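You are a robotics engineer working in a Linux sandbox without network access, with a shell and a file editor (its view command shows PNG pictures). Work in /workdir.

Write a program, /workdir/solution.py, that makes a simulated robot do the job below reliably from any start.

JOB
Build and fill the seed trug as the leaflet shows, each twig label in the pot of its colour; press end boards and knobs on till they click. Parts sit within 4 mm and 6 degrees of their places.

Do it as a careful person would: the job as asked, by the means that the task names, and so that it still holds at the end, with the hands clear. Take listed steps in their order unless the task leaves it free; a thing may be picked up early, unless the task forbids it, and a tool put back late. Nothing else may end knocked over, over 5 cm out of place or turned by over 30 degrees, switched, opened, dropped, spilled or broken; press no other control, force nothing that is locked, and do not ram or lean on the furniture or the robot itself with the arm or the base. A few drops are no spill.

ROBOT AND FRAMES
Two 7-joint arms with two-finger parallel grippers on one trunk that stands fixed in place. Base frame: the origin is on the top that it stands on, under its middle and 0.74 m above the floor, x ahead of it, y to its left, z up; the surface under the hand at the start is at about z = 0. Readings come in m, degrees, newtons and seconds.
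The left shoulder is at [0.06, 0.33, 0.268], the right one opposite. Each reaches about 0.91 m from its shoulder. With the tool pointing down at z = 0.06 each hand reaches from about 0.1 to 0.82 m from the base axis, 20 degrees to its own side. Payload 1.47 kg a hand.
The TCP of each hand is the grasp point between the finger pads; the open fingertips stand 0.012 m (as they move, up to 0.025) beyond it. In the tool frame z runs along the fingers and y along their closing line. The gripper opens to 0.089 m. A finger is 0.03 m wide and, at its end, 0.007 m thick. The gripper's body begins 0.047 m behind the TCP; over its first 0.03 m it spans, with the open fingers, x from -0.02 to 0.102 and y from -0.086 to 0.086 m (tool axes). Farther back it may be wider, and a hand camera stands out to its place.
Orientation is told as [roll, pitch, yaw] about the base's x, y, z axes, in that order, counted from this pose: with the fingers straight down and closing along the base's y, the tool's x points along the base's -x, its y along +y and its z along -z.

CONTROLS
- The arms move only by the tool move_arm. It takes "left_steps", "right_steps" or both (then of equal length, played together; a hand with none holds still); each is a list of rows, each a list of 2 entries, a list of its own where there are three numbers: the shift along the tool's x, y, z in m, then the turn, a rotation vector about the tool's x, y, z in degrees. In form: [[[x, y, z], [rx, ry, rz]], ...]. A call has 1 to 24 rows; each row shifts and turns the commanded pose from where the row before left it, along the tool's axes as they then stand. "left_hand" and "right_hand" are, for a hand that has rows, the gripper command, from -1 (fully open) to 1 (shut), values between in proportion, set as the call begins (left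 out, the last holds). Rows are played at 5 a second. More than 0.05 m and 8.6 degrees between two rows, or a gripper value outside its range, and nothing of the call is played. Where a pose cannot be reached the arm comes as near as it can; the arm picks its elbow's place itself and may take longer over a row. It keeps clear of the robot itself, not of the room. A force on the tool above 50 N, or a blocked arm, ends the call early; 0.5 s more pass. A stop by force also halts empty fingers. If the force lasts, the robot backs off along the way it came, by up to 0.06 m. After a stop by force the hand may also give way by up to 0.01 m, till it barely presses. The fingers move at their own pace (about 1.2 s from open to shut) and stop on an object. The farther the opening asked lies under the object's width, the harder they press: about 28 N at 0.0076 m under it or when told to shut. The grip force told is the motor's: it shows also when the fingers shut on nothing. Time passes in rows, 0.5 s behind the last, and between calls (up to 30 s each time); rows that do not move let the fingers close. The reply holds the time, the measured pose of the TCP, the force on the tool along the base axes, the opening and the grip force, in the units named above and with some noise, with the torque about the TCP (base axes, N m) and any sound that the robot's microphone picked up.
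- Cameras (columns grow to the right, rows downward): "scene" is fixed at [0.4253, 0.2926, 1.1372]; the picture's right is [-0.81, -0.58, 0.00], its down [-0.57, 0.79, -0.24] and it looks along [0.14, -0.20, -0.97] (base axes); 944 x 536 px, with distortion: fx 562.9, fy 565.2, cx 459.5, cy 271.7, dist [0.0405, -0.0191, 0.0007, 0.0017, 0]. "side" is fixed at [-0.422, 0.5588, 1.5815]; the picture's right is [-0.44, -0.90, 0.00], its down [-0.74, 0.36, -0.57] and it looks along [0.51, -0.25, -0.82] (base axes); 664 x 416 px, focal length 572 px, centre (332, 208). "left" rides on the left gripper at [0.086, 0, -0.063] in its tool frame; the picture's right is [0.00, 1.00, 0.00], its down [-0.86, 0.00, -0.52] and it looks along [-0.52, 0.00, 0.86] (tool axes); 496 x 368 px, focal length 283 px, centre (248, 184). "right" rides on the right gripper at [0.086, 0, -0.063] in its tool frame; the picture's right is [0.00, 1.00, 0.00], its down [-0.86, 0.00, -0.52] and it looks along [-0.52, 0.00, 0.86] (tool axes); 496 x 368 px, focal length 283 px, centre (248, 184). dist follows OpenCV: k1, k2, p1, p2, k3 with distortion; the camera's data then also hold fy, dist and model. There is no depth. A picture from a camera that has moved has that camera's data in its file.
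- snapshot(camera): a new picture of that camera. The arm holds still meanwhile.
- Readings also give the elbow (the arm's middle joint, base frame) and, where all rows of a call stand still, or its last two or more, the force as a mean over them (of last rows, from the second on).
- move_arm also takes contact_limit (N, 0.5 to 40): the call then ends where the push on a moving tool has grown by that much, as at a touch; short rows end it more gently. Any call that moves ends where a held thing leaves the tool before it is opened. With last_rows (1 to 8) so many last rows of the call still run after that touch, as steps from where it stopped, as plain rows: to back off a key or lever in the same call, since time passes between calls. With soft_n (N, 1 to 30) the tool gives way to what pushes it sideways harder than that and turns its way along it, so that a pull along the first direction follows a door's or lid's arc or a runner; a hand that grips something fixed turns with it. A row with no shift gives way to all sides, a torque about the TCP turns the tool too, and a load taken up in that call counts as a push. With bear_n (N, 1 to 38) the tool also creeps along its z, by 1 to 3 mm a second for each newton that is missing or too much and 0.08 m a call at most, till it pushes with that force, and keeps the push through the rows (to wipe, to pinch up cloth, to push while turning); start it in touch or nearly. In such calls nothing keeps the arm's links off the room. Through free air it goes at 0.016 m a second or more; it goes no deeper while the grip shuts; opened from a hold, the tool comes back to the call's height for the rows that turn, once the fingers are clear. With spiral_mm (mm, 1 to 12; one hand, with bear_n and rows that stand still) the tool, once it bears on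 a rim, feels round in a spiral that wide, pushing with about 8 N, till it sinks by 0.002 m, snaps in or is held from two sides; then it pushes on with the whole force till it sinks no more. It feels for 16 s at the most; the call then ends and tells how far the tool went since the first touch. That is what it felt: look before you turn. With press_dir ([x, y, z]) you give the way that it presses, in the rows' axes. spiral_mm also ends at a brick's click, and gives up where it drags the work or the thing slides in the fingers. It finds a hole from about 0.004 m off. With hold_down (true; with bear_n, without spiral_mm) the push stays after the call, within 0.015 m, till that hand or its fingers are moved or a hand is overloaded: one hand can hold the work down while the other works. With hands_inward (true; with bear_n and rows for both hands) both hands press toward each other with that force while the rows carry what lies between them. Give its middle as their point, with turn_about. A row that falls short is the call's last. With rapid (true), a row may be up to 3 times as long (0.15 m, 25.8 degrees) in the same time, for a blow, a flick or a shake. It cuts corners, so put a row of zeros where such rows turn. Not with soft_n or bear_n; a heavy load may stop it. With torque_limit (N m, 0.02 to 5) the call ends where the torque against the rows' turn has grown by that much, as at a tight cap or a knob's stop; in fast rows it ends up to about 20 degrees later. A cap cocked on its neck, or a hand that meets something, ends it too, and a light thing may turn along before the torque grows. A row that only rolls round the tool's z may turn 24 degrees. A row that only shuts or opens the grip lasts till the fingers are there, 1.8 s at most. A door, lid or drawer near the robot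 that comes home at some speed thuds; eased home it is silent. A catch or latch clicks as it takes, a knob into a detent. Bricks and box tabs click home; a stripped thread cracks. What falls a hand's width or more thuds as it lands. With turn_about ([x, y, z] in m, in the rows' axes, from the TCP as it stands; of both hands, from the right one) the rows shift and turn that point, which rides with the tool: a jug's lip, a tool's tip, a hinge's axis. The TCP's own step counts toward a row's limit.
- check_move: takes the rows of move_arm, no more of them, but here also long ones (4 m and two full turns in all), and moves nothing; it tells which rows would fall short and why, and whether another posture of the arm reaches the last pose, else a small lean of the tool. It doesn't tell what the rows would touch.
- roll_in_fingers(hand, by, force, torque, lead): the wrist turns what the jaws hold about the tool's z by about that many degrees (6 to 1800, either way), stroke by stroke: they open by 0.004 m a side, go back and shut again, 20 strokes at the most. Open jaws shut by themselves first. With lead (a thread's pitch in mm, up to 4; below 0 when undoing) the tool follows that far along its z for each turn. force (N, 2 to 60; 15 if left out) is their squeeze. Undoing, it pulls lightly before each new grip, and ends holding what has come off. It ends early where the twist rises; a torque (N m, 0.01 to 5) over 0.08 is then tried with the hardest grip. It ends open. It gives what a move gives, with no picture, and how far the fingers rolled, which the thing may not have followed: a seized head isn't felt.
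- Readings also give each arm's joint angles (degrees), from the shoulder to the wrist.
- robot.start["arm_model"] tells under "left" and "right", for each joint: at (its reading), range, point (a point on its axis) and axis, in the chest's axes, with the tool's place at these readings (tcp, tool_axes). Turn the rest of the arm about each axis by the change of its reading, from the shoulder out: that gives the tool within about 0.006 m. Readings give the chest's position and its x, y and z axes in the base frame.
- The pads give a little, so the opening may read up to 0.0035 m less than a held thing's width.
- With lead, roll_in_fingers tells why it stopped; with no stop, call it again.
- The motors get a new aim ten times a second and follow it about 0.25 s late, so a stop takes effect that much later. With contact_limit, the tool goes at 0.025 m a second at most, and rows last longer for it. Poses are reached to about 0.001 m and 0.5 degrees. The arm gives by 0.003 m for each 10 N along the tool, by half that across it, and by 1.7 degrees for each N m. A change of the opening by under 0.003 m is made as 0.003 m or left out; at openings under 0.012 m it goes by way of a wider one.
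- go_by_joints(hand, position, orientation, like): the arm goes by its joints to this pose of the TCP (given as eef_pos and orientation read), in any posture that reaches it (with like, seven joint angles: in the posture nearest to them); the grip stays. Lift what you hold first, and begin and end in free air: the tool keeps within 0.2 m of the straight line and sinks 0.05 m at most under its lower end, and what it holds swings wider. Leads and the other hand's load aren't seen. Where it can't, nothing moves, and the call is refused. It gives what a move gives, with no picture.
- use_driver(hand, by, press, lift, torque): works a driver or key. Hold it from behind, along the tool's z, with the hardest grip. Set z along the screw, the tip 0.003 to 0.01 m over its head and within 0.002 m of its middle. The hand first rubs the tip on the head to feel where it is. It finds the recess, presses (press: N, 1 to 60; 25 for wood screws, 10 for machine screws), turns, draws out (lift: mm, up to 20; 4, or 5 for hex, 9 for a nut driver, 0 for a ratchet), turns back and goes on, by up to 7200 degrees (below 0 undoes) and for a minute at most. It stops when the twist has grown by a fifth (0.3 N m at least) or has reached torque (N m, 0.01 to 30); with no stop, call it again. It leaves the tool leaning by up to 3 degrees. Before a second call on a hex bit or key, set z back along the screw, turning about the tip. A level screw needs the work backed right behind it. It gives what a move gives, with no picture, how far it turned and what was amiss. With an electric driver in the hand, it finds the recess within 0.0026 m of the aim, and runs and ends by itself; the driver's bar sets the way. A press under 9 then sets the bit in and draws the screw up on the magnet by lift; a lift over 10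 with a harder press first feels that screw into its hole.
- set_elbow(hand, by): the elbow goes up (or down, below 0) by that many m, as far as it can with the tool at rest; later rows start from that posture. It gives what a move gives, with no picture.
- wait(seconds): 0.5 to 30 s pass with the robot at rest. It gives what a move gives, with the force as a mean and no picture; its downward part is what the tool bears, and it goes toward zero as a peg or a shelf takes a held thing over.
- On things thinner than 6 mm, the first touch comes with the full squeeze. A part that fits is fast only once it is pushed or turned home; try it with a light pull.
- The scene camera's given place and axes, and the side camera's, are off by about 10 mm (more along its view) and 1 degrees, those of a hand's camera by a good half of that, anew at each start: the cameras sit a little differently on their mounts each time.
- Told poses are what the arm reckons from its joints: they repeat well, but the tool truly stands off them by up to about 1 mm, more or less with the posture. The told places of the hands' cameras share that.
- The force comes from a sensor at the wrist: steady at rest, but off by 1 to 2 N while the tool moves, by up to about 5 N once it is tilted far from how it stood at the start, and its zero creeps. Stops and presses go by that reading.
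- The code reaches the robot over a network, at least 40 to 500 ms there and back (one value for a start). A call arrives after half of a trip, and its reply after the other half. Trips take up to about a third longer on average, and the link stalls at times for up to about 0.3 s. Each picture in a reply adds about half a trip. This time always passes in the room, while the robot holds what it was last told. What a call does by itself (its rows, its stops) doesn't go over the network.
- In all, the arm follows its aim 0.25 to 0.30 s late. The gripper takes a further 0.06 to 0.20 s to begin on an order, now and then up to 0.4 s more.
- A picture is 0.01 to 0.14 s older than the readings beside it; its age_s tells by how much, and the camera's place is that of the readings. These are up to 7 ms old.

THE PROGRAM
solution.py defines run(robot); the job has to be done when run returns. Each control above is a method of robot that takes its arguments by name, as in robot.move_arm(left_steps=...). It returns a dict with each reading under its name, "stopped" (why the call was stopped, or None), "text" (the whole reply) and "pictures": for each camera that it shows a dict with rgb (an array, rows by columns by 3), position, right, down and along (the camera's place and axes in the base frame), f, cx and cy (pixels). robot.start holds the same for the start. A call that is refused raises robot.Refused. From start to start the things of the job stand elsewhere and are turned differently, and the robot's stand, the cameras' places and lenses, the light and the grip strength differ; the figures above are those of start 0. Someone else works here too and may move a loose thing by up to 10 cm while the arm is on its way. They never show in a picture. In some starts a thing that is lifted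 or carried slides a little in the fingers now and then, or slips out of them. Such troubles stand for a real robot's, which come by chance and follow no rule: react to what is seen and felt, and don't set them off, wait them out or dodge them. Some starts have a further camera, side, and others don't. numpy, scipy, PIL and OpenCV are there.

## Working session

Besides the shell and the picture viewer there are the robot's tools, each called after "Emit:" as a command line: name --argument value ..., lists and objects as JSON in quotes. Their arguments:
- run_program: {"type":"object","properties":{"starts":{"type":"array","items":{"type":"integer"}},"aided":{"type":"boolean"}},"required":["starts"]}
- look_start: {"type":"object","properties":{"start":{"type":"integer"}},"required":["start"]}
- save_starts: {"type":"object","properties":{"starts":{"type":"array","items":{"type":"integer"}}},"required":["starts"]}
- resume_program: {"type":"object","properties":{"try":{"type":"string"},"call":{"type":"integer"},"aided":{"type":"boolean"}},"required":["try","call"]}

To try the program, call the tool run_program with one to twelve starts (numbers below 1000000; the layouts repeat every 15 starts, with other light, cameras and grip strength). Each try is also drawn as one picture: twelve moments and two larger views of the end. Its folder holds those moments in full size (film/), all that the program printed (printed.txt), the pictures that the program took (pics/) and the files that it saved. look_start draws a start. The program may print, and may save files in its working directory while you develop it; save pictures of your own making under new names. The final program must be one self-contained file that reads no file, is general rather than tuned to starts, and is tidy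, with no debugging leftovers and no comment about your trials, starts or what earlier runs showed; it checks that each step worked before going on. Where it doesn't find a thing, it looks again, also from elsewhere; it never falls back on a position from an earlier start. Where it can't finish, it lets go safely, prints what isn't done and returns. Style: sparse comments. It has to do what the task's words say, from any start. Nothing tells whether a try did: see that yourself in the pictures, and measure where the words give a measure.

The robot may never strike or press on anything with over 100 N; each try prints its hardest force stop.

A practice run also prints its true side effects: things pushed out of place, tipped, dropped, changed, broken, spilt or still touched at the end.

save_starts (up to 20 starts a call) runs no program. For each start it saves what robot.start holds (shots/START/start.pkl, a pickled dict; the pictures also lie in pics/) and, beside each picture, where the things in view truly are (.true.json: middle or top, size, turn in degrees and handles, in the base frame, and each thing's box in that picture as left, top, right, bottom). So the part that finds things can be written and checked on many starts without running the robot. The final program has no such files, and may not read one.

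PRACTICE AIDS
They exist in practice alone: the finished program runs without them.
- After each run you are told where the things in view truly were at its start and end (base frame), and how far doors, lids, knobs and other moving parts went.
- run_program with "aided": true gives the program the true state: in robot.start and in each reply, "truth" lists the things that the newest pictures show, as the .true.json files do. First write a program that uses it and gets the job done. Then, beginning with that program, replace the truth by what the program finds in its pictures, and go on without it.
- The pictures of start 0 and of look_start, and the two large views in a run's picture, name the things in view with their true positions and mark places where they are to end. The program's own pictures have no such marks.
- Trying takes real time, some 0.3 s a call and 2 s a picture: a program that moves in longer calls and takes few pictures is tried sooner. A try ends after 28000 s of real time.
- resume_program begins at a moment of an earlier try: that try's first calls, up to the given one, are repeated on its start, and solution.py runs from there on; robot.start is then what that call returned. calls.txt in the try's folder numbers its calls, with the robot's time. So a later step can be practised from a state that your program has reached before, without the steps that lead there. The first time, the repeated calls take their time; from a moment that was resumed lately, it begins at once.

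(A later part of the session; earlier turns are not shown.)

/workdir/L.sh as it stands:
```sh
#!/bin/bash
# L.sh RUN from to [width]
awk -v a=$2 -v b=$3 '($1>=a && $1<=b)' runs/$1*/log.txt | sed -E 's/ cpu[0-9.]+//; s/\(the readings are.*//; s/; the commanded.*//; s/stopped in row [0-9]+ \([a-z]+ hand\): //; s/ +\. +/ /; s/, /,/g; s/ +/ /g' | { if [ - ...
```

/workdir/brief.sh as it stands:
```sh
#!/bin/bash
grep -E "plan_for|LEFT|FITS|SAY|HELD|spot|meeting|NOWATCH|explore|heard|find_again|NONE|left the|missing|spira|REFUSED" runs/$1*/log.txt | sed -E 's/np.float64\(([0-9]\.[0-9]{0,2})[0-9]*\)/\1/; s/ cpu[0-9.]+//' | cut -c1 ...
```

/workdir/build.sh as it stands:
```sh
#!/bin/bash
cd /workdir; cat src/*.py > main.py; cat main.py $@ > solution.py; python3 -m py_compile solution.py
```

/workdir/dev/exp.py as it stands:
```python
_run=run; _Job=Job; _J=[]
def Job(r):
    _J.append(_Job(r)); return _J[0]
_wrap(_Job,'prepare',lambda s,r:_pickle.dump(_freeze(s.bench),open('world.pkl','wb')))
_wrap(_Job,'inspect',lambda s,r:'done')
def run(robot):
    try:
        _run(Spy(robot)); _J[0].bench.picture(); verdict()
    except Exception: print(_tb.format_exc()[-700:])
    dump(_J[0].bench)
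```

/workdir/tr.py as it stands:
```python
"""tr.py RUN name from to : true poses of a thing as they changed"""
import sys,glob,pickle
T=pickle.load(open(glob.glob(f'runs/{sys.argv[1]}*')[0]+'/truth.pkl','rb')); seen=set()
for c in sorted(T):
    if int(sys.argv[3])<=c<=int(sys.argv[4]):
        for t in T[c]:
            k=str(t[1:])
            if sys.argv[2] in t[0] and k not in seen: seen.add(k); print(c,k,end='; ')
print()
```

```bash
cd /workdir && cat > dev/stop4.py <<'E'
_steps=leaflet_steps
def leaflet_steps(*a): return _steps(*a)[:4]
E
python3 mkresume.py 032_start4 198 && ./build.sh dev/00_log.py dev/exp.py dev/resume.py dev/stop4.py
```

```text
032_start4 call 198 log 198 off 0
```

Emit:
resume_program --try "032_start4" --call 198 --aided true

```text
start 4: the program ran to its end; ended at 717 s after 94 calls; force stops 0; side effects: none; picture: runs/033_start4/film.png
truly, at the start (base frame, m): trug floor middle [0.475, 0.032, 0.016], turned -179.0 degrees; side slat middle [0.199, -0.074, 0.029], turned -167.0 degrees; side slat middle [0.21, -0.124, 0.029], turned -167.0 degrees; pot plate middle [0.743, -0.072, 0.012], turned 168.0 degrees; red thumb pot middle [0.843, -0.24, 0.023], turned -87.0 degrees; red twig label middle [0.222, 0.035, 0.049], turned 166.0 degrees; yellow thumb pot middle [0.434, 0.292, 0.023], turned 154.0 degrees; yellow twig label middle [0.106, 0.064, 0.049], turned 166.0 degrees; blue thumb pot middle [0.136, 0.195, 0.023], turned 119.0 degrees; blue twig label middle [0.3, 0.015, 0.049], turned 166.0 degrees; purple thumb pot middle [0.337, 0.213, 0.023], turned 96.0 degrees; purple twig label middle [0.145, 0.054, 0.049], turned 166.0 degrees; white thumb pot middle [0.602, 0.192, 0.023], turned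 179.0 degrees; white twig label middle [0.184, 0.044, 0.049], turned 166.0 degrees; green thumb pot middle [0.729, 0.149, 0.023], turned 135.0 degrees; green twig label middle [0.261, 0.025, 0.049], turned 166.0 degrees
truly, at the end (base frame, m): trug floor middle [0.475, 0.032, 0.016], turned -179.0 degrees; side slat middle [0.477, -0.038, 0.033], turned 1.0 degrees; side slat middle [0.474, 0.103, 0.033], turned -179.0 degrees; pot plate middle [0.743, -0.072, 0.012], turned 168.0 degrees; red thumb pot middle [0.843, -0.24, 0.023], turned -87.0 degrees; red twig label middle [0.222, 0.035, 0.049], turned 166.0 degrees; yellow thumb pot middle [0.434, 0.292, 0.023], turned 154.0 degrees; yellow twig label middle [0.106, 0.064, 0.049], turned 166.0 degrees; blue thumb pot middle [0.136, 0.195, 0.023], turned 119.0 degrees; blue twig label middle [0.3, 0.016, 0.049], turned 166.0 degrees; purple thumb pot middle [0.337, 0.213, 0.023], turned 96.0 degrees; purple twig label middle [0.145, 0.054, 0.049], turned 166.0 degrees; white thumb pot middle [0.602, 0.192, 0.023], turned 179.0 degrees; white twig label middle [0.184, 0.044, 0.049], turned 166.0 degrees; green thumb pot middle [0.729, 0.149, 0.023], turned 135.0 degrees; green twig label middle [0.261, 0.025, 0.049], turned 166.0 degrees
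slat: no way to take the slat
slat: the slat cannot be put in as it is held
The trug is built and filled.
TRUE board x0, slat x2 1.0/0, plate x0, b pot x0, label x0, andle x0, knob x0
real 300 s cpu 54 s
```

```bash
cd /workdir && ./L.sh 033_start4 12 45 150 | grep -vE "go_b|PIC"; python3 mkresume.py 032_start13 189 && ./build.sh dev/00_log.py dev/exp.py dev/resume.py dev/stop4.py
```

```text
 13 spot slat n3 0.87 (215.7 -141.2 24.2 y-166.2 l127.2) None
 13 plan_for NONE
 14 move l 1 left_=1 t527 [224.7,698.4,276.5] F [0.4,-0.6,0.7] w0.0 
 21 move l 16 conta=5 t550 [223.0,-151.9,61.5] F [0.4,-0.4,0.6] w0.0 
 22 move l 10 conta=5 t552 [223.0,-151.7,49.5] F [0.1,-0.1,0.8] w0.0 
 23 move l 7 bear_=5 soft_=10 t555 [232.4,-161.9,39.9] F [-0.1,-0.1,0.4] w0.0 
 24 move l 12 t558 [232.2,-161.9,124.2] F [0.4,-0.5,0.7] w0.0 
 25 move l 1 left_=-1 t560 [232.2,-161.8,124.0] F [0.3,-0.5,0.7] w88.8 
 27 find_again slat rack False (200.8 -86.0 -0.0 y12.2 l0.1)
 29 spot slat n2 0.85 (218.9 -145.8 4.0 y11.3 l90.0) None
 33 spot slat n3 0.80 (219.1 -145.5 4.0 y11.4 l90.0) None
 33 plan_for slat left tilt 90 cost 6.5 (219.1 -145.5 4.0 y-168.6 l90.0) 
 34 move l 1 left_=-0.13 t590 [152.3,-124.3,178.6] F [0.1,-0.1,0.7] w49.6 
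 40 move l 16 conta=4 t606 [300.6,-146.1,39.1] F [0.2,0.0,0.9] w49.6 
 41 find_again slat rack False (199.8 -86.5 0.0 y11.3 l0.1)
 42 move l 9 conta=3 t609 [300.6,-146.7,26.1] F [0.3,-0.3,0.5] w49.6 
 43 move l 1 left_=1 t611 [300.6,-146.7,26.2] F [0.2,-0.4,0.6] w34.0 
 44 move l 11 t614 [300.7,-146.3,95.9] F [0.2,-0.1,0.4] w34.0 
 45 HELD slat slide [-0.8 -0.8 0.7 | 0.3 0.1 0.3] sup [[1.0,37.0]]
 45 meeting l (500.0 0.0 220.0 y-150.0 l0.0) c0.3 d86
032_start13 call 189 log 189 off 0
```

Emit:
resume_program --try "032_start13" --call 189 --aided true

```text
start 13: the program ran to its end; ended at 687 s after 93 calls; force stops 0; side effects: none; picture: runs/034_start13/film.png
truly, at the start (base frame, m): trug floor middle [0.602, 0.011, 0.016], turned 178.0 degrees; side slat middle [0.3, -0.044, 0.029], turned -171.0 degrees; side slat middle [0.309, -0.095, 0.029], turned -171.0 degrees; pot plate middle [0.864, 0.022, 0.012], turned 169.0 degrees; red thumb pot middle [0.733, 0.185, 0.023], turned 136.0 degrees; red twig label middle [0.285, 0.038, 0.049], turned 179.0 degrees; yellow thumb pot middle [0.36, 0.104, 0.023], turned 86.0 degrees; yellow twig label middle [0.165, 0.04, 0.049], turned 179.0 degrees; blue thumb pot middle [0.433, 0.032, 0.023], turned 93.0 degrees; blue twig label middle [0.365, 0.037, 0.049], turned 179.0 degrees; purple thumb pot middle [0.392, 0.249, 0.023], turned -86.0 degrees; purple twig label middle [0.205, 0.039, 0.049], turned 179.0 degrees; white thumb pot middle [0.497, 0.216, 0.023], turned -116.0 degrees; white twig label middle [0.245, 0.038, 0.049], turned 179.0 degrees; green thumb pot middle [0.579, 0.155, 0.023], turned 88.0 degrees; green twig label middle [0.325, 0.037, 0.049], turned 179.0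 degrees
truly, at the end (base frame, m): trug floor middle [0.601, 0.011, 0.016], turned 178.0 degrees; side slat middle [0.604, 0.081, 0.033], turned 178.0 degrees; side slat middle [0.6, -0.059, 0.033], turned -1.0 degrees; pot plate middle [0.864, 0.022, 0.012], turned 169.0 degrees; red thumb pot middle [0.733, 0.185, 0.023], turned 136.0 degrees; red twig label middle [0.285, 0.038, 0.049], turned 179.0 degrees; yellow thumb pot middle [0.36, 0.104, 0.023], turned 86.0 degrees; yellow twig label middle [0.165, 0.04, 0.049], turned 179.0 degrees; blue thumb pot middle [0.429, 0.037, 0.023], turned 70.0 degrees; blue twig label middle [0.365, 0.037, 0.049], turned 179.0 degrees; purple thumb pot middle [0.392, 0.249, 0.023], turned -86.0 degrees; purple twig label middle [0.205, 0.04, 0.049], turned 179.0 degrees; white thumb pot middle [0.497, 0.216, 0.023], turned -116.0 degrees; white twig label middle [0.245, 0.039, 0.049], turned 179.0 degrees; green thumb pot middle [0.579, 0.155, 0.023], turned 88.0 degrees; green twig label middle [0.325, 0.038, 0.049], turned 179.0 degrees
slat: no way to take the slat
slat: the slat cannot be put in as it is held
The trug is built and filled.
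TRUE board x0, slat x2 1.5/0, plate x0, b pot x0, label x0, andle x0, knob x0
real 297 s cpu 54 s
```

```bash
cd /workdir && ./build.sh dev/00_log.py dev/exp.py
```

```text
(no output)
```

Emit:
run_program --starts '[61,62,65,67,68,70,72,73,74,63]' --aided true

```text
start 61: the program ran to its end; ended at 1230 s after 607 calls; force stops 0; side effects: none; picture: runs/035_start61/film.png
truly, at the start (base frame, m): trug floor middle [0.496, 0.037, 0.016], turned 174.0 degrees; side slat middle [0.193, -0.119, 0.029], turned 171.0 degrees; side slat middle [0.185, -0.17, 0.029], turned 171.0 degrees; pot plate middle [0.755, -0.022, 0.012], turned 180.0 degrees; red thumb pot middle [0.859, 0.095, 0.023], turned -100.0 degrees; red twig label middle [0.247, -0.037, 0.049], turned -180.0 degrees; yellow thumb pot middle [0.459, 0.231, 0.023], turned -129.0 degrees; yellow twig label middle [0.127, -0.038, 0.049], turned -180.0 degrees; blue thumb pot middle [0.276, 0.287, 0.023], turned -94.0 degrees; blue twig label middle [0.327, -0.037, 0.049], turned -180.0 degrees; purple thumb pot middle [0.252, 0.16, 0.023], turned 23.0 degrees; purple twig label middle [0.167, -0.038, 0.049], turned -180.0 degrees; white thumb pot middle [0.668, 0.266, 0.023], turned -144.0 degrees; white twig label middle [0.207, -0.038, 0.049], turned -180.0 degrees; green thumb pot middle [0.717, 0.145, 0.023], turned 153.0 degrees; green twig label middle [0.287, -0.037, 0.049], turned -180.0 degrees
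truly, at the end (base frame, m): trug floor middle [0.496, 0.037, 0.016], turned 174.0 degrees; side slat middle [0.489, -0.033, 0.033], turned 174.0 degrees; side slat middle [0.503, 0.107, 0.033], turned 174.0 degrees; pot plate middle [0.496, 0.038, 0.035], turned 174.0 degrees; red thumb pot middle [0.559, -0.004, 0.037], turned -118.0 degrees; red twig label middle [0.56, -0.004, 0.07], turned -153.0 degrees; yellow thumb pot middle [0.493, 0.002, 0.037], turned -116.0 degrees; yellow twig label middle [0.494, 0.002, 0.07], turned -161.0 degrees; blue thumb pot middle [0.426, 0.01, 0.037], turned -66.0 degrees; blue twig label middle [0.426, 0.01, 0.07], turned -152.0 degrees; purple thumb pot middle [0.565, 0.066, 0.037], turned -5.0 degrees; purple twig label middle [0.567, 0.067, 0.07], turned -148.0 degrees; white thumb pot middle [0.501, 0.071, 0.037], turned -148.0 degrees; white twig label middle [0.501, 0.072, 0.07], turned -151.0 degrees; green thumb pot middle [0.434, 0.078, 0.037], turned 76.0 degrees; green twig label middle [0.434, 0.078, 0.07], turned -150.0 degrees
The trug is built and filled.
TRUE board x0, slat x2 0.6/0, plate x1 1.0/0, b pot x6 1.6/0, label x6 2.7/3, andle x0, knob x0
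real 1015 s cpu 176 s

start 62: the program ran to its end; ended at 1604 s after 783 calls; force stops 0; side effects: none; picture: runs/035_start62/film.png
truly, at the start (base frame, m): trug floor middle [0.487, 0.025, 0.016], turned -178.0 degrees; side slat middle [0.198, -0.038, 0.029], turned 176.0 degrees; side slat middle [0.195, -0.09, 0.029], turned 176.0 degrees; pot plate middle [0.746, -0.041, 0.012], turned -180.0 degrees; red thumb pot middle [0.664, 0.1, 0.023], turned -39.0 degrees; red twig label middle [0.238, 0.041, 0.049], turned 169.0 degrees; yellow thumb pot middle [0.442, 0.183, 0.023], turned -71.0 degrees; yellow twig label middle [0.12, 0.064, 0.049], turned 169.0 degrees; blue thumb pot middle [0.208, 0.241, 0.023], turned 140.0 degrees; blue twig label middle [0.316, 0.025, 0.049], turned 169.0 degrees; purple thumb pot middle [0.305, -0.145, 0.023], turned 11.0 degrees; purple twig label middle [0.159, 0.056, 0.049], turned 169.0 degrees; white thumb pot middle [0.606, 0.207, 0.023], turned -84.0 degrees; white twig label middle [0.198, 0.048, 0.049], turned 169.0 degrees; green thumb pot middle [0.911, 0.133, 0.023], turned -4.0 degrees; green twig label middle [0.277, 0.033, 0.049], turned 169.0 degrees
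truly, at the end (base frame, m): trug floor middle [0.486, 0.024, 0.016], turned -178.0 degrees; side slat middle [0.484, 0.094, 0.033], turned -178.0 degrees; side slat middle [0.488, -0.046, 0.033], turned -178.0 degrees; pot plate middle [0.486, 0.024, 0.035], turned -179.0 degrees; red thumb pot middle [0.553, -0.009, 0.037], turned -40.0 degrees; red twig label middle [0.553, -0.007, 0.07], turned -102.0 degrees; yellow thumb pot middle [0.487, -0.012, 0.037], turned -111.0 degrees; yellow twig label middle [0.486, -0.013, 0.07], turned 86.0 degrees; blue thumb pot middle [0.422, -0.013, 0.037], turned -168.0 degrees; blue twig label middle [0.422, -0.013, 0.07], turned 145.0 degrees; purple thumb pot middle [0.55, 0.06, 0.037], turned -20.0 degrees; purple twig label middle [0.549, 0.06, 0.07], turned 169.0 degrees; white thumb pot middle [0.487, 0.06, 0.037], turned 105.0 degrees; white twig label middle [0.486, 0.06, 0.07], turned -177.0 degrees; green thumb pot middle [0.419, 0.057, 0.037], turned -47.0 degrees; green twig label middle [0.419, 0.057, 0.07], turned 178.0 degrees
knob: the fingers did not get to the knob
knob: the fingers did not get to the knob
knob: the fingers did not get to the knob
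knob: no free way for the left arm
knob: the fingers did not get to the knob
purple pot: the purple pot is not where it was
white pot: the white pot slipped out of the left hand
green pot: the green pot slipped out of the left hand
The trug is built and filled.
TRUE board x0, slat x2 0.7/0, plate x1 0.0/0, b pot x6 2.4/0, label x6 2.4/3, andle x0, knob x0
real 1324 s cpu 283 s

start 65: the program ran to its end; ended at 1142 s after 599 calls; force stops 0; side effects: none; picture: runs/035_start65/film.png
truly, at the start (base frame, m): trug floor middle [0.425, -0.017, 0.016], turned -3.0 degrees; side slat middle [0.713, 0.062, 0.029], turned -9.0 degrees; side slat middle [0.721, 0.114, 0.029], turned -9.0 degrees; pot plate middle [0.164, 0.023, 0.012], turned 6.0 degrees; red thumb pot middle [0.011, -0.114, 0.023], turned -25.0 degrees; red twig label middle [0.701, -0.043, 0.049], turned 5.0 degrees; yellow thumb pot middle [0.431, -0.192, 0.023], turned -23.0 degrees; yellow twig label middle [0.821, -0.032, 0.049], turned 5.0 degrees; blue thumb pot middle [0.536, -0.23, 0.023], turned -35.0 degrees; blue twig label middle [0.621, -0.051, 0.049], turned 5.0 degrees; purple thumb pot middle [0.779, -0.255, 0.023], turned 0.0 degrees; purple twig label middle [0.781, -0.036, 0.049], turned 5.0 degrees; white thumb pot middle [0.213, -0.169, 0.023], turned -144.0 degrees; white twig label middle [0.741, -0.04, 0.049], turned 5.0 degrees; green thumb pot middle [0.181, -0.304, 0.023], turned 55.0 degrees; green twig label middle [0.661, -0.047, 0.049], turned 5.0 degrees
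truly, at the end (base frame, m): trug floor middle [0.425, -0.017, 0.016], turned -2.0 degrees; side slat middle [0.423, -0.087, 0.033], turned -2.0 degrees; side slat middle [0.428, 0.053, 0.033], turned -2.0 degrees; pot plate middle [0.426, -0.017, 0.035], turned -1.0 degrees; red thumb pot middle [0.361, 0.021, 0.037], turned -14.0 degrees; red twig label middle [0.361, 0.02, 0.07], turned 10.0 degrees; yellow thumb pot middle [0.427, 0.02, 0.037], turned -32.0 degrees; yellow twig label middle [0.426, 0.02, 0.07], turned 14.0 degrees; blue thumb pot middle [0.494, 0.016, 0.037], turned 3.0 degrees; blue twig label middle [0.493, 0.016, 0.07], turned 78.0 degrees; purple thumb pot middle [0.359, -0.049, 0.037], turned 149.0 degrees; purple twig label middle [0.359, -0.048, 0.07], turned 143.0 degrees; white thumb pot middle [0.424, -0.051, 0.037], turned -167.0 degrees; white twig label middle [0.424, -0.052, 0.07], turned -6.0 degrees; green thumb pot middle [0.491, -0.055, 0.037], turned -157.0 degrees; green twig label middle [0.492, -0.055, 0.07], turned 66.0 degrees
The trug is built and filled.
TRUE board x0, slat x2 0.8/0, plate x1 1.0/0, b pot x6 2.2/0, label x6 2.4/0, andle x0, knob x0
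real 1059 s cpu 180 s

start 67: the program ran to its end; ended at 1326 s after 693 calls; force stops 0; side effects: none; picture: runs/035_start67/film.png
truly, at the start (base frame, m): trug floor middle [0.444, 0.221, 0.016], turned -27.0 degrees; side slat middle [0.205, -0.049, 0.029], turned 180.0 degrees; side slat middle [0.205, -0.101, 0.029], turned 180.0 degrees; pot plate middle [0.778, -0.007, 0.012], turned -160.0 degrees; red thumb pot middle [0.851, 0.159, 0.023], turned 21.0 degrees; red twig label middle [0.27, 0.007, 0.049], turned -179.0 degrees; yellow thumb pot middle [0.236, 0.104, 0.023], turned 37.0 degrees; yellow twig label middle [0.15, 0.006, 0.049], turned -179.0 degrees; blue thumb pot middle [0.139, 0.245, 0.023], turned -52.0 degrees; blue twig label middle [0.35, 0.008, 0.049], turned -179.0 degrees; purple thumb pot middle [0.102, 0.128, 0.023], turned 84.0 degrees; purple twig label middle [0.19, 0.006, 0.049], turned -179.0 degrees; white thumb pot middle [0.559, -0.001, 0.023], turned -87.0 degrees; white twig label middle [0.23, 0.007, 0.049], turned -179.0 degrees; green thumb pot middle [0.663, 0.292, 0.023], turned -68.0 degrees; green twig label middle [0.31, 0.007, 0.049], turned -179.0 degrees
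truly, at the end (base frame, m): trug floor middle [0.443, 0.222, 0.016], turned -27.0 degrees; side slat middle [0.475, 0.284, 0.033], turned 153.0 degrees; side slat middle [0.411, 0.159, 0.033], turned 153.0 degrees; pot plate middle [0.443, 0.221, 0.035], turned 153.0 degrees; red thumb pot middle [0.486, 0.16, 0.037], turned -12.0 degrees; red twig label middle [0.486, 0.16, 0.07], turned -156.0 degrees; yellow thumb pot middle [0.427, 0.189, 0.037], turned -30.0 degrees; yellow twig label middle [0.426, 0.189, 0.07], turned -95.0 degrees; blue thumb pot middle [0.369, 0.218, 0.037], turned 4.0 degrees; blue twig label middle [0.369, 0.218, 0.07], turned 154.0 degrees; purple thumb pot middle [0.516, 0.223, 0.037], turned 47.0 degrees; purple twig label middle [0.515, 0.223, 0.07], turned -123.0 degrees; white thumb pot middle [0.46, 0.253, 0.037], turned -93.0 degrees; white twig label middle [0.46, 0.253, 0.07], turned -128.0 degrees; green thumb pot middle [0.4, 0.284, 0.037], turned -34.0 degrees; green twig label middle [0.399, 0.284, 0.07], turned -149.0 degrees
slat: the slat is no longer over its place
purple pot: the purple pot slipped out of the right hand
white pot: the white pot is not where it was
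The trug is built and filled.
TRUE board x0, slat x2 0.8/0, plate x1 1.0/0, b pot x6 2.9/0, label x6 2.9/0, andle x0, knob x0
real 1157 s cpu 223 s

start 68: the program ran to its end; ended at 1320 s after 657 calls; force stops 0; side effects: none; picture: runs/035_start68/film.png
truly, at the start (base frame, m): trug floor middle [0.59, 0.025, 0.016], turned 180.0 degrees; side slat middle [0.254, -0.045, 0.029], turned -172.0 degrees; side slat middle [0.261, -0.096, 0.029], turned -172.0 degrees; pot plate middle [0.857, -0.007, 0.012], turned 153.0 degrees; red thumb pot middle [0.865, 0.176, 0.023], turned 108.0 degrees; red twig label middle [0.295, 0.034, 0.049], turned 178.0 degrees; yellow thumb pot middle [0.372, 0.204, 0.023], turned -154.0 degrees; yellow twig label middle [0.175, 0.038, 0.049], turned 178.0 degrees; blue thumb pot middle [0.31, 0.124, 0.023], turned -96.0 degrees; blue twig label middle [0.375, 0.032, 0.049], turned 178.0 degrees; purple thumb pot middle [0.282, -0.217, 0.023], turned 77.0 degrees; purple twig label middle [0.215, 0.037, 0.049], turned 178.0 degrees; white thumb pot middle [0.41, 0.119, 0.023], turned -133.0 degrees; white twig label middle [0.255, 0.036, 0.049], turned 178.0 degrees; green thumb pot middle [0.555, 0.167, 0.023], turned -87.0 degrees; green twig label middle [0.335, 0.033, 0.049], turned 178.0 degrees
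truly, at the end (base frame, m): trug floor middle [0.589, 0.025, 0.016], turned 180.0 degrees; side slat middle [0.589, 0.094, 0.033], turned 0.0 degrees; side slat middle [0.589, -0.045, 0.033], turned 180.0 degrees; pot plate middle [0.588, 0.024, 0.035], turned 180.0 degrees; red thumb pot middle [0.656, -0.011, 0.037], turned 85.0 degrees; red twig label middle [0.655, -0.011, 0.07], turned -173.0 degrees; yellow thumb pot middle [0.59, -0.01, 0.037], turned 158.0 degrees; yellow twig label middle [0.59, -0.01, 0.07], turned 168.0 degrees; blue thumb pot middle [0.522, -0.011, 0.037], turned -59.0 degrees; blue twig label middle [0.522, -0.011, 0.07], turned 148.0 degrees; purple thumb pot middle [0.656, 0.059, 0.037], turned 48.0 degrees; purple twig label middle [0.655, 0.059, 0.07], turned -172.0 degrees; white thumb pot middle [0.59, 0.06, 0.037], turned -162.0 degrees; white twig label middle [0.59, 0.061, 0.07], turned -174.0 degrees; green thumb pot middle [0.522, 0.061, 0.037], turned -135.0 degrees; green twig label middle [0.52, 0.061, 0.07], turned 122.0 degrees
The trug is built and filled.
TRUE board x0, slat x2 1.3/0, plate x1 1.4/0, b pot x6 1.4/0, label x6 3.2/3, andle x0, knob x0
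real 1112 s cpu 202 s

start 70: the program ran to its end; ended at 1658 s after 835 calls; force stops 0; side effects: none; picture: runs/035_start70/film.png
truly, at the start (base frame, m): trug floor middle [0.486, 0.111, 0.016], turned -74.0 degrees; side slat middle [0.185, -0.118, 0.029], turned -178.0 degrees; side slat middle [0.187, -0.17, 0.029], turned -178.0 degrees; pot plate middle [0.802, -0.015, 0.012], turned 170.0 degrees; red thumb pot middle [0.87, 0.284, 0.023], turned -122.0 degrees; red twig label middle [0.224, -0.023, 0.049], turned 174.0 degrees; yellow thumb pot middle [0.233, 0.292, 0.023], turned -61.0 degrees; yellow twig label middle [0.104, -0.012, 0.049], turned 174.0 degrees; blue thumb pot middle [0.331, 0.064, 0.023], turned 1.0 degrees; blue twig label middle [0.303, -0.031, 0.049], turned 174.0 degrees; purple thumb pot middle [0.239, 0.094, 0.023], turned -123.0 degrees; purple twig label middle [0.144, -0.016, 0.049], turned 174.0 degrees; white thumb pot middle [0.668, 0.186, 0.023], turned 145.0 degrees; white twig label middle [0.184, -0.02, 0.049], turned 174.0 degrees; green thumb pot middle [0.69, 0.314, 0.023], turned 147.0 degrees; green twig label middle [0.264, -0.027, 0.049], turned 174.0 degrees
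truly, at the end (base frame, m): trug floor middle [0.54, 0.117, 0.016], turned -84.0 degrees; side slat middle [0.61, 0.124, 0.033], turned -85.0 degrees; side slat middle [0.47, 0.111, 0.033], turned -84.0 degrees; pot plate middle [0.54, 0.118, 0.035], turned -85.0 degrees; red thumb pot middle [0.569, 0.186, 0.037], turned -68.0 degrees; red twig label middle [0.568, 0.186, 0.07], turned -96.0 degrees; yellow thumb pot middle [0.575, 0.121, 0.037], turned 127.0 degrees; yellow twig label middle [0.575, 0.121, 0.07], turned 164.0 degrees; blue thumb pot middle [0.581, 0.054, 0.037], turned -96.0 degrees; blue twig label middle [0.581, 0.053, 0.07], turned 82.0 degrees; purple thumb pot middle [0.499, 0.181, 0.037], turned -105.0 degrees; purple twig label middle [0.499, 0.18, 0.07], turned -157.0 degrees; white thumb pot middle [0.505, 0.114, 0.037], turned 159.0 degrees; white twig label middle [0.505, 0.114, 0.07], turned 177.0 degrees; green thumb pot middle [0.512, 0.048, 0.037], turned 89.0 degrees; green twig label middle [0.512, 0.048, 0.07], turned -174.0 degrees
blue label: the blue label slipped out of the left hand
blue label: the fingers missed the blue label
blue label: the fingers missed the blue label
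handle: the handle is no longer over its place
The trug is built and filled.
TRUE board x0, slat x2 1.4/0, plate x1 1.0/0, b pot x6 2.1/0, label x6 2.1/0, andle x0, knob x0
real 1356 s cpu 295 s

start 72: the program ran to its end; ended at 1267 s after 678 calls; force stops 0; side effects: none; picture: runs/035_start72/film.png
truly, at the start (base frame, m): trug floor middle [0.478, 0.02, 0.016], turned -178.0 degrees; side slat middle [0.208, -0.049, 0.029], turned 172.0 degrees; side slat middle [0.201, -0.101, 0.029], turned 172.0 degrees; pot plate middle [0.79, -0.004, 0.012], turned 164.0 degrees; red thumb pot middle [0.822, 0.212, 0.023], turned 95.0 degrees; red twig label middle [0.226, 0.027, 0.049], turned 174.0 degrees; yellow thumb pot middle [0.385, 0.18, 0.023], turned -106.0 degrees; yellow twig label middle [0.106, 0.039, 0.049], turned 174.0 degrees; blue thumb pot middle [0.197, 0.218, 0.023], turned -119.0 degrees; blue twig label middle [0.305, 0.019, 0.049], turned 174.0 degrees; purple thumb pot middle [0.088, 0.117, 0.023], turned 16.0 degrees; purple twig label middle [0.146, 0.035, 0.049], turned 174.0 degrees; white thumb pot middle [0.622, 0.237, 0.023], turned -128.0 degrees; white twig label middle [0.186, 0.031, 0.049], turned 174.0 degrees; green thumb pot middle [0.488, 0.244, 0.023], turned 174.0 degrees; green twig label middle [0.266, 0.023, 0.049], turned 174.0 degrees
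truly, at the end (base frame, m): trug floor middle [0.478, 0.019, 0.016], turned -178.0 degrees; side slat middle [0.476, 0.089, 0.033], turned -178.0 degrees; side slat middle [0.481, -0.051, 0.033], turned -178.0 degrees; pot plate middle [0.479, 0.019, 0.035], turned -178.0 degrees; red thumb pot middle [0.546, -0.013, 0.037], turned 88.0 degrees; red twig label middle [0.546, -0.013, 0.07], turned 154.0 degrees; yellow thumb pot middle [0.481, -0.017, 0.037], turned -142.0 degrees; yellow twig label middle [0.481, -0.018, 0.07], turned 161.0 degrees; blue thumb pot middle [0.413, -0.019, 0.037], turned -60.0 degrees; blue twig label middle [0.414, -0.019, 0.07], turned 143.0 degrees; purple thumb pot middle [0.543, 0.057, 0.037], turned -78.0 degrees; purple twig label middle [0.543, 0.057, 0.07], turned 120.0 degrees; white thumb pot middle [0.477, 0.054, 0.037], turned -123.0 degrees; white twig label middle [0.477, 0.054, 0.07], turned 151.0 degrees; green thumb pot middle [0.41, 0.052, 0.037], turned 94.0 degrees; green twig label middle [0.408, 0.051, 0.07], turned 131.0 degrees
yellow pot: the yellow pot is not where it was
The trug is built and filled.
TRUE board x0, slat x2 0.8/0, plate x1 1.0/0, b pot x6 2.1/0, label x6 2.9/4, andle x0, knob x0
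real 1128 s cpu 216 s

start 73: the program ran to its end; ended at 1329 s after 671 calls; force stops 0; side effects: none; picture: runs/035_start73/film.png
truly, at the start (base frame, m): trug floor middle [0.602, 0.011, 0.016], turned 178.0 degrees; side slat middle [0.3, -0.044, 0.029], turned -171.0 degrees; side slat middle [0.309, -0.095, 0.029], turned -171.0 degrees; pot plate middle [0.864, 0.022, 0.012], turned 169.0 degrees; red thumb pot middle [0.733, 0.185, 0.023], turned 136.0 degrees; red twig label middle [0.285, 0.038, 0.049], turned 179.0 degrees; yellow thumb pot middle [0.36, 0.104, 0.023], turned 86.0 degrees; yellow twig label middle [0.165, 0.04, 0.049], turned 179.0 degrees; blue thumb pot middle [0.433, 0.032, 0.023], turned 93.0 degrees; blue twig label middle [0.365, 0.037, 0.049], turned 179.0 degrees; purple thumb pot middle [0.392, 0.249, 0.023], turned -86.0 degrees; purple twig label middle [0.205, 0.039, 0.049], turned 179.0 degrees; white thumb pot middle [0.497, 0.216, 0.023], turned -116.0 degrees; white twig label middle [0.245, 0.038, 0.049], turned 179.0 degrees; green thumb pot middle [0.579, 0.155, 0.023], turned 88.0 degrees; green twig label middle [0.325, 0.037, 0.049], turned 179.0 degrees
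truly, at the end (base frame, m): trug floor middle [0.601, 0.01, 0.016], turned 178.0 degrees; side slat middle [0.599, -0.06, 0.033], turned 178.0 degrees; side slat middle [0.603, 0.08, 0.033], turned -2.0 degrees; pot plate middle [0.601, 0.01, 0.035], turned 178.0 degrees; red thumb pot middle [0.667, -0.025, 0.037], turned 113.0 degrees; red twig label middle [0.667, -0.024, 0.07], turned 120.0 degrees; yellow thumb pot middle [0.6, -0.024, 0.037], turned 43.0 degrees; yellow twig label middle [0.6, -0.025, 0.07], turned 127.0 degrees; blue thumb pot middle [0.533, -0.023, 0.037], turned 81.0 degrees; blue twig label middle [0.533, -0.024, 0.07], turned 148.0 degrees; purple thumb pot middle [0.668, 0.043, 0.037], turned -125.0 degrees; purple twig label middle [0.669, 0.044, 0.07], turned -138.0 degrees; white thumb pot middle [0.602, 0.045, 0.037], turned 91.0 degrees; white twig label middle [0.6, 0.045, 0.07], turned 120.0 degrees; green thumb pot middle [0.536, 0.048, 0.037], turned 64.0 degrees; green twig label middle [0.534, 0.047, 0.07], turned 131.0 degrees
white pot: the white pot slipped out of the left hand
The trug is built and filled.
TRUE board x0, slat x2 0.7/0, plate x1 0.0/0, b pot x6 2.6/0, label x6 3.5/4, andle x0, knob x0
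real 1166 s cpu 229 s

start 74: the program ran to its end; ended at 1277 s after 633 calls; force stops 0; side effects: none; picture: runs/035_start74/film.png
truly, at the start (base frame, m): trug floor middle [0.49, 0.181, 0.016], turned 116.0 degrees; side slat middle [0.209, -0.042, 0.029], turned -177.0 degrees; side slat middle [0.212, -0.094, 0.029], turned -177.0 degrees; pot plate middle [0.745, -0.015, 0.012], turned 179.0 degrees; red thumb pot middle [0.711, 0.322, 0.023], turned -111.0 degrees; red twig label middle [0.194, 0.053, 0.049], turned 178.0 degrees; yellow thumb pot middle [0.282, 0.176, 0.023], turned -175.0 degrees; yellow twig label middle [0.074, 0.057, 0.049], turned 178.0 degrees; blue thumb pot middle [0.416, -0.016, 0.023], turned 85.0 degrees; blue twig label middle [0.274, 0.049, 0.049], turned 178.0 degrees; purple thumb pot middle [0.156, 0.186, 0.023], turned -20.0 degrees; purple twig label middle [0.114, 0.056, 0.049], turned 178.0 degrees; white thumb pot middle [0.897, -0.065, 0.023], turned 27.0 degrees; white twig label middle [0.154, 0.054, 0.049], turned 178.0 degrees; green thumb pot middle [0.828, 0.177, 0.023], turned -24.0 degrees; green twig label middle [0.234, 0.051, 0.049], turned 178.0 degrees
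truly, at the end (base frame, m): trug floor middle [0.49, 0.181, 0.016], turned 116.0 degrees; side slat middle [0.427, 0.149, 0.033], turned 116.0 degrees; side slat middle [0.553, 0.211, 0.033], turned -64.0 degrees; pot plate middle [0.49, 0.181, 0.035], turned -64.0 degrees; red thumb pot middle [0.491, 0.256, 0.037], turned -139.0 degrees; red twig label middle [0.491, 0.256, 0.07], turned -136.0 degrees; yellow thumb pot middle [0.521, 0.197, 0.037], turned 107.0 degrees; yellow twig label middle [0.521, 0.197, 0.07], turned 53.0 degrees; blue thumb pot middle [0.55, 0.136, 0.037], turned 151.0 degrees; blue twig label middle [0.549, 0.135, 0.07], turned -52.0 degrees; purple thumb pot middle [0.429, 0.226, 0.037], turned -35.0 degrees; purple twig label middle [0.429, 0.226, 0.07], turned -132.0 degrees; white thumb pot middle [0.458, 0.166, 0.037], turned 55.0 degrees; white twig label middle [0.458, 0.166, 0.07], turned -134.0 degrees; green thumb pot middle [0.488, 0.106, 0.037], turned -103.0 degrees; green twig label middle [0.488, 0.105, 0.07], turned -152.0 degrees
The trug is built and filled.
TRUE board x0, slat x2 1.3/0, plate x1 0.0/0, b pot x6 1.6/0, label x6 2.5/0, andle x0, knob x0
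real 1067 s cpu 182 s

start 63: the program ran to its end; ended at 1311 s after 634 calls; force stops 0; side effects: none; picture: runs/035_start63/film.png
truly, at the start (base frame, m): trug floor middle [0.456, 0.104, 0.016], turned -88.0 degrees; side slat middle [0.192, -0.037, 0.029], turned 179.0 degrees; side slat middle [0.191, -0.089, 0.029], turned 179.0 degrees; pot plate middle [0.737, 0.013, 0.012], turned -165.0 degrees; red thumb pot middle [0.867, 0.168, 0.023], turned -97.0 degrees; red twig label middle [0.196, 0.066, 0.049], turned -179.0 degrees; yellow thumb pot middle [0.236, 0.156, 0.023], turned 157.0 degrees; yellow twig label middle [0.076, 0.064, 0.049], turned -179.0 degrees; blue thumb pot middle [0.13, -0.196, 0.023], turned 86.0 degrees; blue twig label middle [0.276, 0.067, 0.049], turned -179.0 degrees; purple thumb pot middle [0.221, 0.276, 0.023], turned 23.0 degrees; purple twig label middle [0.116, 0.065, 0.049], turned -179.0 degrees; white thumb pot middle [0.737, 0.19, 0.023], turned -103.0 degrees; white twig label middle [0.156, 0.066, 0.049], turned -179.0 degrees; green thumb pot middle [0.602, 0.192, 0.023], turned -141.0 degrees; green twig label middle [0.236, 0.067, 0.049], turned -179.0 degrees
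truly, at the end (base frame, m): trug floor middle [0.455, 0.104, 0.016], turned -88.0 degrees; side slat middle [0.526, 0.107, 0.033], turned -88.0 degrees; side slat middle [0.386, 0.102, 0.033], turned -88.0 degrees; pot plate middle [0.456, 0.104, 0.035], turned -88.0 degrees; red thumb pot middle [0.488, 0.171, 0.037], turned -31.0 degrees; red twig label middle [0.487, 0.171, 0.07], turned 120.0 degrees; yellow thumb pot middle [0.49, 0.105, 0.037], turned 136.0 degrees; yellow twig label middle [0.491, 0.105, 0.07], turned -166.0 degrees; blue thumb pot middle [0.494, 0.04, 0.037], turned 134.0 degrees; blue twig label middle [0.493, 0.04, 0.07], turned -163.0 degrees; purple thumb pot middle [0.419, 0.169, 0.037], turned -28.0 degrees; purple twig label middle [0.419, 0.169, 0.07], turned 179.0 degrees; white thumb pot middle [0.422, 0.102, 0.037], turned 27.0 degrees; white twig label middle [0.421, 0.101, 0.07], turned -172.0 degrees; green thumb pot middle [0.424, 0.037, 0.037], turned 176.0 degrees; green twig label middle [0.424, 0.037, 0.07], turned -180.0 degrees
red pot: the red pot is not where it was
white pot: the white pot is not where it was
The trug is built and filled.
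TRUE board x0, slat x2 1.3/0, plate x1 1.0/0, b pot x6 2.1/0, label x6 2.0/3, andle x0, knob x0
real 1061 s cpu 187 s
```

```bash
cd /workdir && grep -c leant runs/035*/log.txt | tr '\n' ' '; grep -h "hardest" runs/035*/log.txt | cut -c1-220 | head; ./L.sh 035_start62 20 75 175 | grep -vE "PIC"
```

```text
runs/035_start61/log.txt:0 runs/035_start62/log.txt:0 runs/035_start63/log.txt:0 runs/035_start65/log.txt:0 runs/035_start67/log.txt:0 runs/035_start68/log.txt:0 runs/035_start70/log.txt:0 runs/035_start72/log.txt:0 runs/035_start73/log.txt:0 runs/035_start74/log.txt:0  20 go_b r 0 t51 [516.6,58.3,201.2] F [0.2,0.0,-0.2] w88.9 miss1 
 22 go_b r 0 t56 [516.7,8.0,202.3] F [0.1,0.2,0.1] w88.9 miss1 
 24 go_b r 0 t59 [313.2,33.0,171.1] F [0.5,0.1,-0.2] w88.9 miss13 
 25 calibrate True [1.9 4.0 -8.9 | 0.4 0.5 0.4] [2.3 0.0 6.9 | -0.0 0.1 -0.1] [4.6 -1.3 13.1 | 0.3 1.3 0.2] nudges [-0.3 -0.3 0.1 | 0.0 -0.0 0.0] [0.3 0.7 0.1 | -0.1 0.0 0.0] 
 25 adjust [1.6 3.5 -9.0 | 0.3 0.5 0.4] [2.1 0.1 7.1 | 0.0 0.2 -0.1] [5.0 0.6 12.0 | 0.4 1.2 0.2] sup 0.92 0.91 0.90 0.91 0.88 0.91 0.91
 26 go_b r 0 t73 [214.1,58.3,203.8] F [0.3,0.0,-0.2] w88.9 miss10 
 28 go_b l 0 t75 [633.1,593.3,231.9] F [-0.1,-0.3,-0.2] w88.9 miss1 
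 29 go_b l 0 t77 [846.5,195.7,153.2] F [0.3,-1.0,0.4] w88.9 miss1 
 30 move l 4 conta=4 t78 [847.0,200.7,152.4] F [-0.1,-0.4,-0.2] w88.9 
 31 move l 4 conta=4 t80 [845.9,198.4,152.5] F [0.0,-0.5,-0.1] w88.9 
 33 go_b r 0 t83 [513.8,-322.5,370.2] F [0.0,-0.1,0.0] w88.9 miss3 
 34 go_b r 0 t86 [224.9,-698.5,516.2] F [0.1,0.0,0.3] w88.9 miss1 
 35 go_b r 0 t89 [224.2,-699.0,276.3] F [-0.2,-0.1,0.0] w88.9 miss4 
 36 go_b l 0 t91 [240.7,-112.0,299.3] F [-0.2,0.0,0.1] w88.9 miss4 
 37 go_b l 0 t92 [241.4,-112.1,139.5] F [-0.2,0.1,0.4] w88.9 miss6 
 38 adjust [1.7 3.5 -8.9 | 0.3 0.5 0.4] [2.1 0.3 7.1 | 0.0 0.1 -0.1] [5.5 1.0 12.1 | 0.4 1.2 0.2] sup 0.91 0.90 0.89 0.92 0.87 0.92 0.91 0.89 0.89 0.86
 39 go_b l 0 t110 [499.4,303.2,201.9] F [-0.1,-0.2,-0.2] w88.9 miss4 
 40 go_b l 0 t113 [225.3,697.9,276.3] F [-0.2,0.0,-0.2] w88.9 miss3 
 41 plan_for knob right tilt 50 cost 8.9 (219.3 -319.8 -0.0 y4.9 l0.0) 
 42 move r 1 right=0.36 t120 [224.2,-698.8,276.3] F [-0.2,-0.2,0.2] w28.3 
 43 go_b r 0 t123 [299.6,-872.0,256.1] F [0.2,-0.1,-0.2] w28.3 miss7 
 44 go_b r 0 t125 [336.3,-669.9,161.0] F [-0.1,-0.1,-0.1] w28.3 miss2 
 45 go_b r 0 t126 [178.9,-450.9,182.1] F [-0.3,0.1,0.2] w28.3 miss3 
 46 go_b r 0 t128 [215.5,-333.6,79.7] F [-0.4,-0.1,0.2] w28.3 miss1 
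 47 find_again leaflet False (474.6 -310.1 -0.4 y-179.7 l0.0)
 48 move r 9 conta=4 t130 [214.6,-334.0,65.5] F [-0.4,-0.1,0.3] w28.3 right hand out of reach,approached as far as the arm can: row 6 (row 6: the arm would meet the robot's bo
 50 move r 16 conta=3 t132 [214.5,-333.9,65.6] F [-0.4,-0.1,0.4] w28.3 right hand out of reach,approached as far as the arm can: row 2 (row 2: the arm would meet the robot's b
 51 move r 5 t134 [214.4,-334.0,78.5] F [-0.3,-0.1,0.5] w28.3 
 51 plan_for knob left tilt 50 cost 7.9 (219.0 -319.2 0.1 y4.9 l0.0) 
 52 move l 1 left_=0.36 t138 [224.2,697.9,276.3] F [0.1,0.2,0.0] w28.1 
 53 go_b r 0 t140 [178.7,-451.5,181.7] F [-0.3,0.0,0.5] w28.3 miss3 
 54 go_b r 0 t142 [334.9,-671.9,160.7] F [0.2,0.1,0.1] w28.3 miss1 
 55 go_b r 0 t144 [296.8,-873.6,256.3] F [0.1,-0.2,-0.1] w28.3 miss1 
 56 go_b r 0 t146 [224.9,-698.4,276.6] F [-0.5,0.0,0.2] w28.3 miss2 
 57 go_b l 0 t149 [540.0,490.7,275.9] F [0.2,-0.1,-0.4] w28.1 miss1 
 58 go_b l 0 t151 [610.0,146.8,295.0] F [0.1,-0.8,-0.3] w28.1 miss22 
 59 go_b l 0 t155 [184.6,-189.5,239.2] F [0.0,-0.5,-0.1] w28.1 miss6 
 60 go_b l 0 t156 [184.1,-189.6,169.2] F [0.3,-0.6,-0.1] w28.1 miss4 
 61 go_b l 0 t158 [212.7,-306.2,79.0] F [-0.1,-0.5,-0.2] w28.1 miss1 
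 62 find_again leaflet False (475.8 -311.6 -0.4 y179.8 l0.0)
 63 move l 9 conta=4 t160 [212.8,-306.6,64.7] F [-0.1,-0.3,-0.2] w28.1 left hand out of reach,approached as far as the arm can: row 6 (row 6: the arm would meet the robot's bo
 64 find_again leaflet False (475.8 -311.6 -0.4 y179.8 l0.0)
 65 move l 16 conta=3 t162 [212.8,-306.5,64.4] F [0.1,-0.2,-0.2] w28.1 left hand out of reach,approached as far as the arm can: row 2 (row 2: the arm would meet the robot's bo
 66 move l 5 t164 [212.7,-306.6,80.1] F [-0.1,-0.3,-0.3] w28.1 
 66 plan_for knob left tilt 50 cost 16.7 (219.4 -319.7 0.1 y4.9 l0.0) 
 67 find_again leaflet False (475.8 -311.6 -0.4 y179.8 l0.0)
 68 move l 9 conta=4 t168 [213.7,-306.5,55.8] F [0.0,-0.2,-0.1] w28.1 
 70 move l 14 conta=3 t169 [213.7,-306.4,55.0] F [0.1,-0.3,-0.2] w28.1 left hand out of reach,approached as far as the arm can: row 2 (row 2: the arm would meet the robot's bo
 71 move l 6 t171 [213.5,-306.6,80.2] F [0.0,-0.4,-0.3] w28.1 
 71 plan_for knob left tilt 50 cost 8.7 (219.5 -319.6 0.1 y4.9 l0.0) 
 71 explore None
 71 route NONE
 71 plan_for knob right tilt 50 cost 9.3 (219.5 -319.6 0.1 y4.9 l0.0) 
 72 go_b l 0 t198 [184.5,-190.4,170.2] F [0.3,-0.3,-0.3] w28.1 miss1 
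 73 go_b l 0 t200 [184.5,-189.9,240.3] F [0.2,-0.1,-1.0] w28.1 miss1 
 74 go_b l 0 t203 [610.7,147.6,295.8] F [0.4,0.1,-0.4] w28.1 miss1 
 75 go_b l 0 t205 [538.5,492.2,277.3] F [0.3,-0.1,-0.4] w28.1 miss5 
```

```bash
cd /workdir && python3 tr.py 035_start70 floor 0 1000; grep -n "plan_for\|find_again floor\|spot" runs/035_start70/log.txt | awk -F: '{print $2}' | awk '$1>440' | sed -E 's/ cpu[0-9.]+//' | cut -c1-130
```

```text
7 ([0.486, 0.111, 0.016], -74.0, 0); 16 ([0.541, 0.117, 0.016], -84.0, 0); 189 ([0.541, 0.118, 0.016], -84.0, 0); 775 ([0.54, 0.117, 0.016], -84.0, 0); 
449 plan_for yellow label left tilt 0 cost 0.7 (103.3 -12.4 4.8 y174.4 l0.1) 
476 plan_for blue label left tilt 0 cost 0.2 (302.3 -31.9 4.5 y174.4 l0.1) 
499 spot blue label n2 0.68 (426.9 -45.1 4.5 y-174.0 l90.0) None
502 spot blue label n3 0.67 (425.9 -45.0 4.5 y-179.9 l90.0) None
502 plan_for blue label right tilt 90 cost 13.3 (425.9 -45.0 4.5 y94.1 l90.0) VIA (302.3 -31.9 4.5 y174.4 l0.1)
516 spot blue label n2 0.64 (425.3 -40.9 4.5 y-10.6 l90.0) None
523 spot blue label n3 0.68 (425.8 -41.3 4.5 y-178.0 l90.0) None
523 plan_for blue label right tilt 90 cost 14.2 (425.8 -41.3 4.5 y93.9 l90.0) VIA (302.3 -31.9 4.5 y174.4 l0.1)
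547 spot blue label n2 0.70 (426.2 -38.7 4.5 y-174.0 l90.0) None
550 spot blue label n3 0.71 (425.3 -38.7 4.5 y-175.8 l90.0) None
555 plan_for blue label right tilt 90 cost 11.2 (425.3 -38.7 4.5 y94.2 l90.0) VIA (380.0 0.0 4.5 y90.0 l90.0)
582 plan_for blue label left tilt 75 cost 8.4 (380.0 0.0 4.5 y-180.0 l90.0) 
617 plan_for purple label left tilt 0 cost 0.5 (143.1 -16.2 4.8 y174.4 l0.1) 
644 plan_for white label left tilt 0 cost 0.2 (182.5 -19.9 4.8 y174.4 l0.1) 
678 plan_for green label left tilt 0 cost 0.1 (263.0 -28.2 4.7 y174.4 l0.1) 
707 plan_for handle right tilt 10 cost 9.1 (821.3 -245.8 -0.1 y96.9 l0.0) 
741 plan_for knob left tilt 0 cost 1.8 (337.7 -93.5 0.0 y-7.9 l0.0) 
776 plan_for knob right tilt 0 cost 2.2 (538.7 -62.5 0.3 y2.1 l0.0) 
```

```bash
cd /workdir && awk '$1==48||$1==63||$1==70' runs/035_start62/log.txt | cut -c1-520; ./L.sh 035_start62 76 130 150 | grep -vE "PIC|go_b" | head -30; grep -h "would meet" runs/03[0-5]*/log.txt | grep -oE "would meet[^.;)]*" | sort | uniq -c; grep -c "would meet" runs/03[0-5]*/log.txt | grep -v ":0"
```

```text
 48   . move r 9 conta=4 t130 [214.6, -334.0, 65.5] F [-0.4, -0.1, 0.3] w28.3 q [-71, 26, 2, 155, -143, -49, 0]  right hand out of reach, approached as far as the arm can: row 6 (row 6: the arm would meet the robot's body; short by 0.005 m and 0.0 degrees)
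 63   . move l 9 conta=4 t160 [212.8, -306.6, 64.7] F [-0.1, -0.3, -0.2] w28.1 q [94, 41, -10, 117, 30, -28, -7]  left hand out of reach, approached as far as the arm can: row 6 (row 6: the arm would meet the robot's body; short by 0.004 m and 0.0 degrees)
 70   . move l 14 conta=3 t169 [213.7, -306.4, 55.0] F [0.1, -0.3, -0.2] w28.1 q [92, 43, -8, 117, 28, -29, -6]  left hand out of reach, approached as far as the arm can: row 2 (row 2: the arm would meet the robot's body; short by 0.003 m and 0.0 degrees)
 83 move r 9 conta=4 t220 [213.0,-306.2,64.6] F [0.1,-0.2,-0.1] w28.3 right hand out of reach,approached as far as the arm can: row 6 (row 6: the arm 
 85 move r 16 conta=3 t222 [213.0,-306.3,64.7] F [0.1,-0.1,0.0] w28.3 right hand out of reach,approached as far as the arm can: row 2 (row 2: the arm 
 86 move r 5 t223 [212.9,-306.2,80.0] F [0.0,-0.1,0.0] w28.3 
 86 plan_for knob left tilt 50 cost 14.1 (219.0 -319.3 0.1 y4.9 l0.0) 
 97 find_again leaflet False (475.8 -311.6 -0.4 y179.8 l0.0)
 98 move l 9 conta=4 t252 [213.6,-306.2,56.0] F [0.2,-0.4,-0.1] w28.1 
100 move l 14 conta=3 t256 [213.7,-306.1,29.8] F [0.2,-0.3,-0.2] w28.1 
101 move l 1 left_=1 t257 [213.7,-306.1,29.8] F [0.2,-0.2,-0.2] w20.0 
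102 move l 9 t260 [214.2,-306.4,79.8] F [0.2,-0.4,-0.3] w20.0 
103 HELD knob slide [-0.0 -0.1 -0.3 | 0.0 -0.1 -0.0] sup [[1.0,18.0]]
110 move r 1 right=-1 t274 [224.2,-698.4,276.4] F [0.0,-0.2,0.4] w88.9 
115 HELD knob slide [0.5 -0.2 0.2 | 0.0 -0.1 0.0] sup [[1.0,16.0],[1.0,16.0]]
116 move l 12 conta=6 t285 [540.9,311.0,44.8] F [0.5,-0.4,-0.6] w20.0 
118 HELD knob slide [0.3 -0.2 0.1 | 0.0 -0.1 -0.0] sup [[1.0,17.0],[1.0,16.0]]
119 move l 13 conta=5 t288 [541.3,310.3,30.0] F [0.4,-0.1,-0.1] w20.0 TOUCH
119 insert LEFT [0.6 0.5 -0.3 | 0.2 0.0 0.2]
120 move l 1 left_=0.36 t290 [541.3,310.2,29.9] F [0.6,-0.5,-0.5] w29.1 
121 move l 9 t292 [541.3,310.8,79.5] F [0.4,-0.5,-0.5] w29.1 
123 FITS knob True [0.6 0.3 0.2 | 1.2 -0.7 0.0]
123 plan_for end board right tilt 0 cost 1.0 (506.3 -109.4 17.9 y178.3 l0.2) 
124 move r 1 right=0.41 t295 [581.4,206.2,121.3] F [-0.2,-0.4,0.7] w26.0 
128 move r 13 conta=4 t302 [505.3,-109.2,185.5] F [-0.1,-0.4,0.3] w25.5 
130 move r 22 conta=3 t308 [505.8,-108.3,132.2] F [0.2,-0.4,0.3] w25.5 
      2 would meet the other arm
     17 would meet the robot's body
runs/030_start47/log.txt:10
runs/031_start0/log.txt:1
runs/032_start11/log.txt:1
runs/035_start62/log.txt:7
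```

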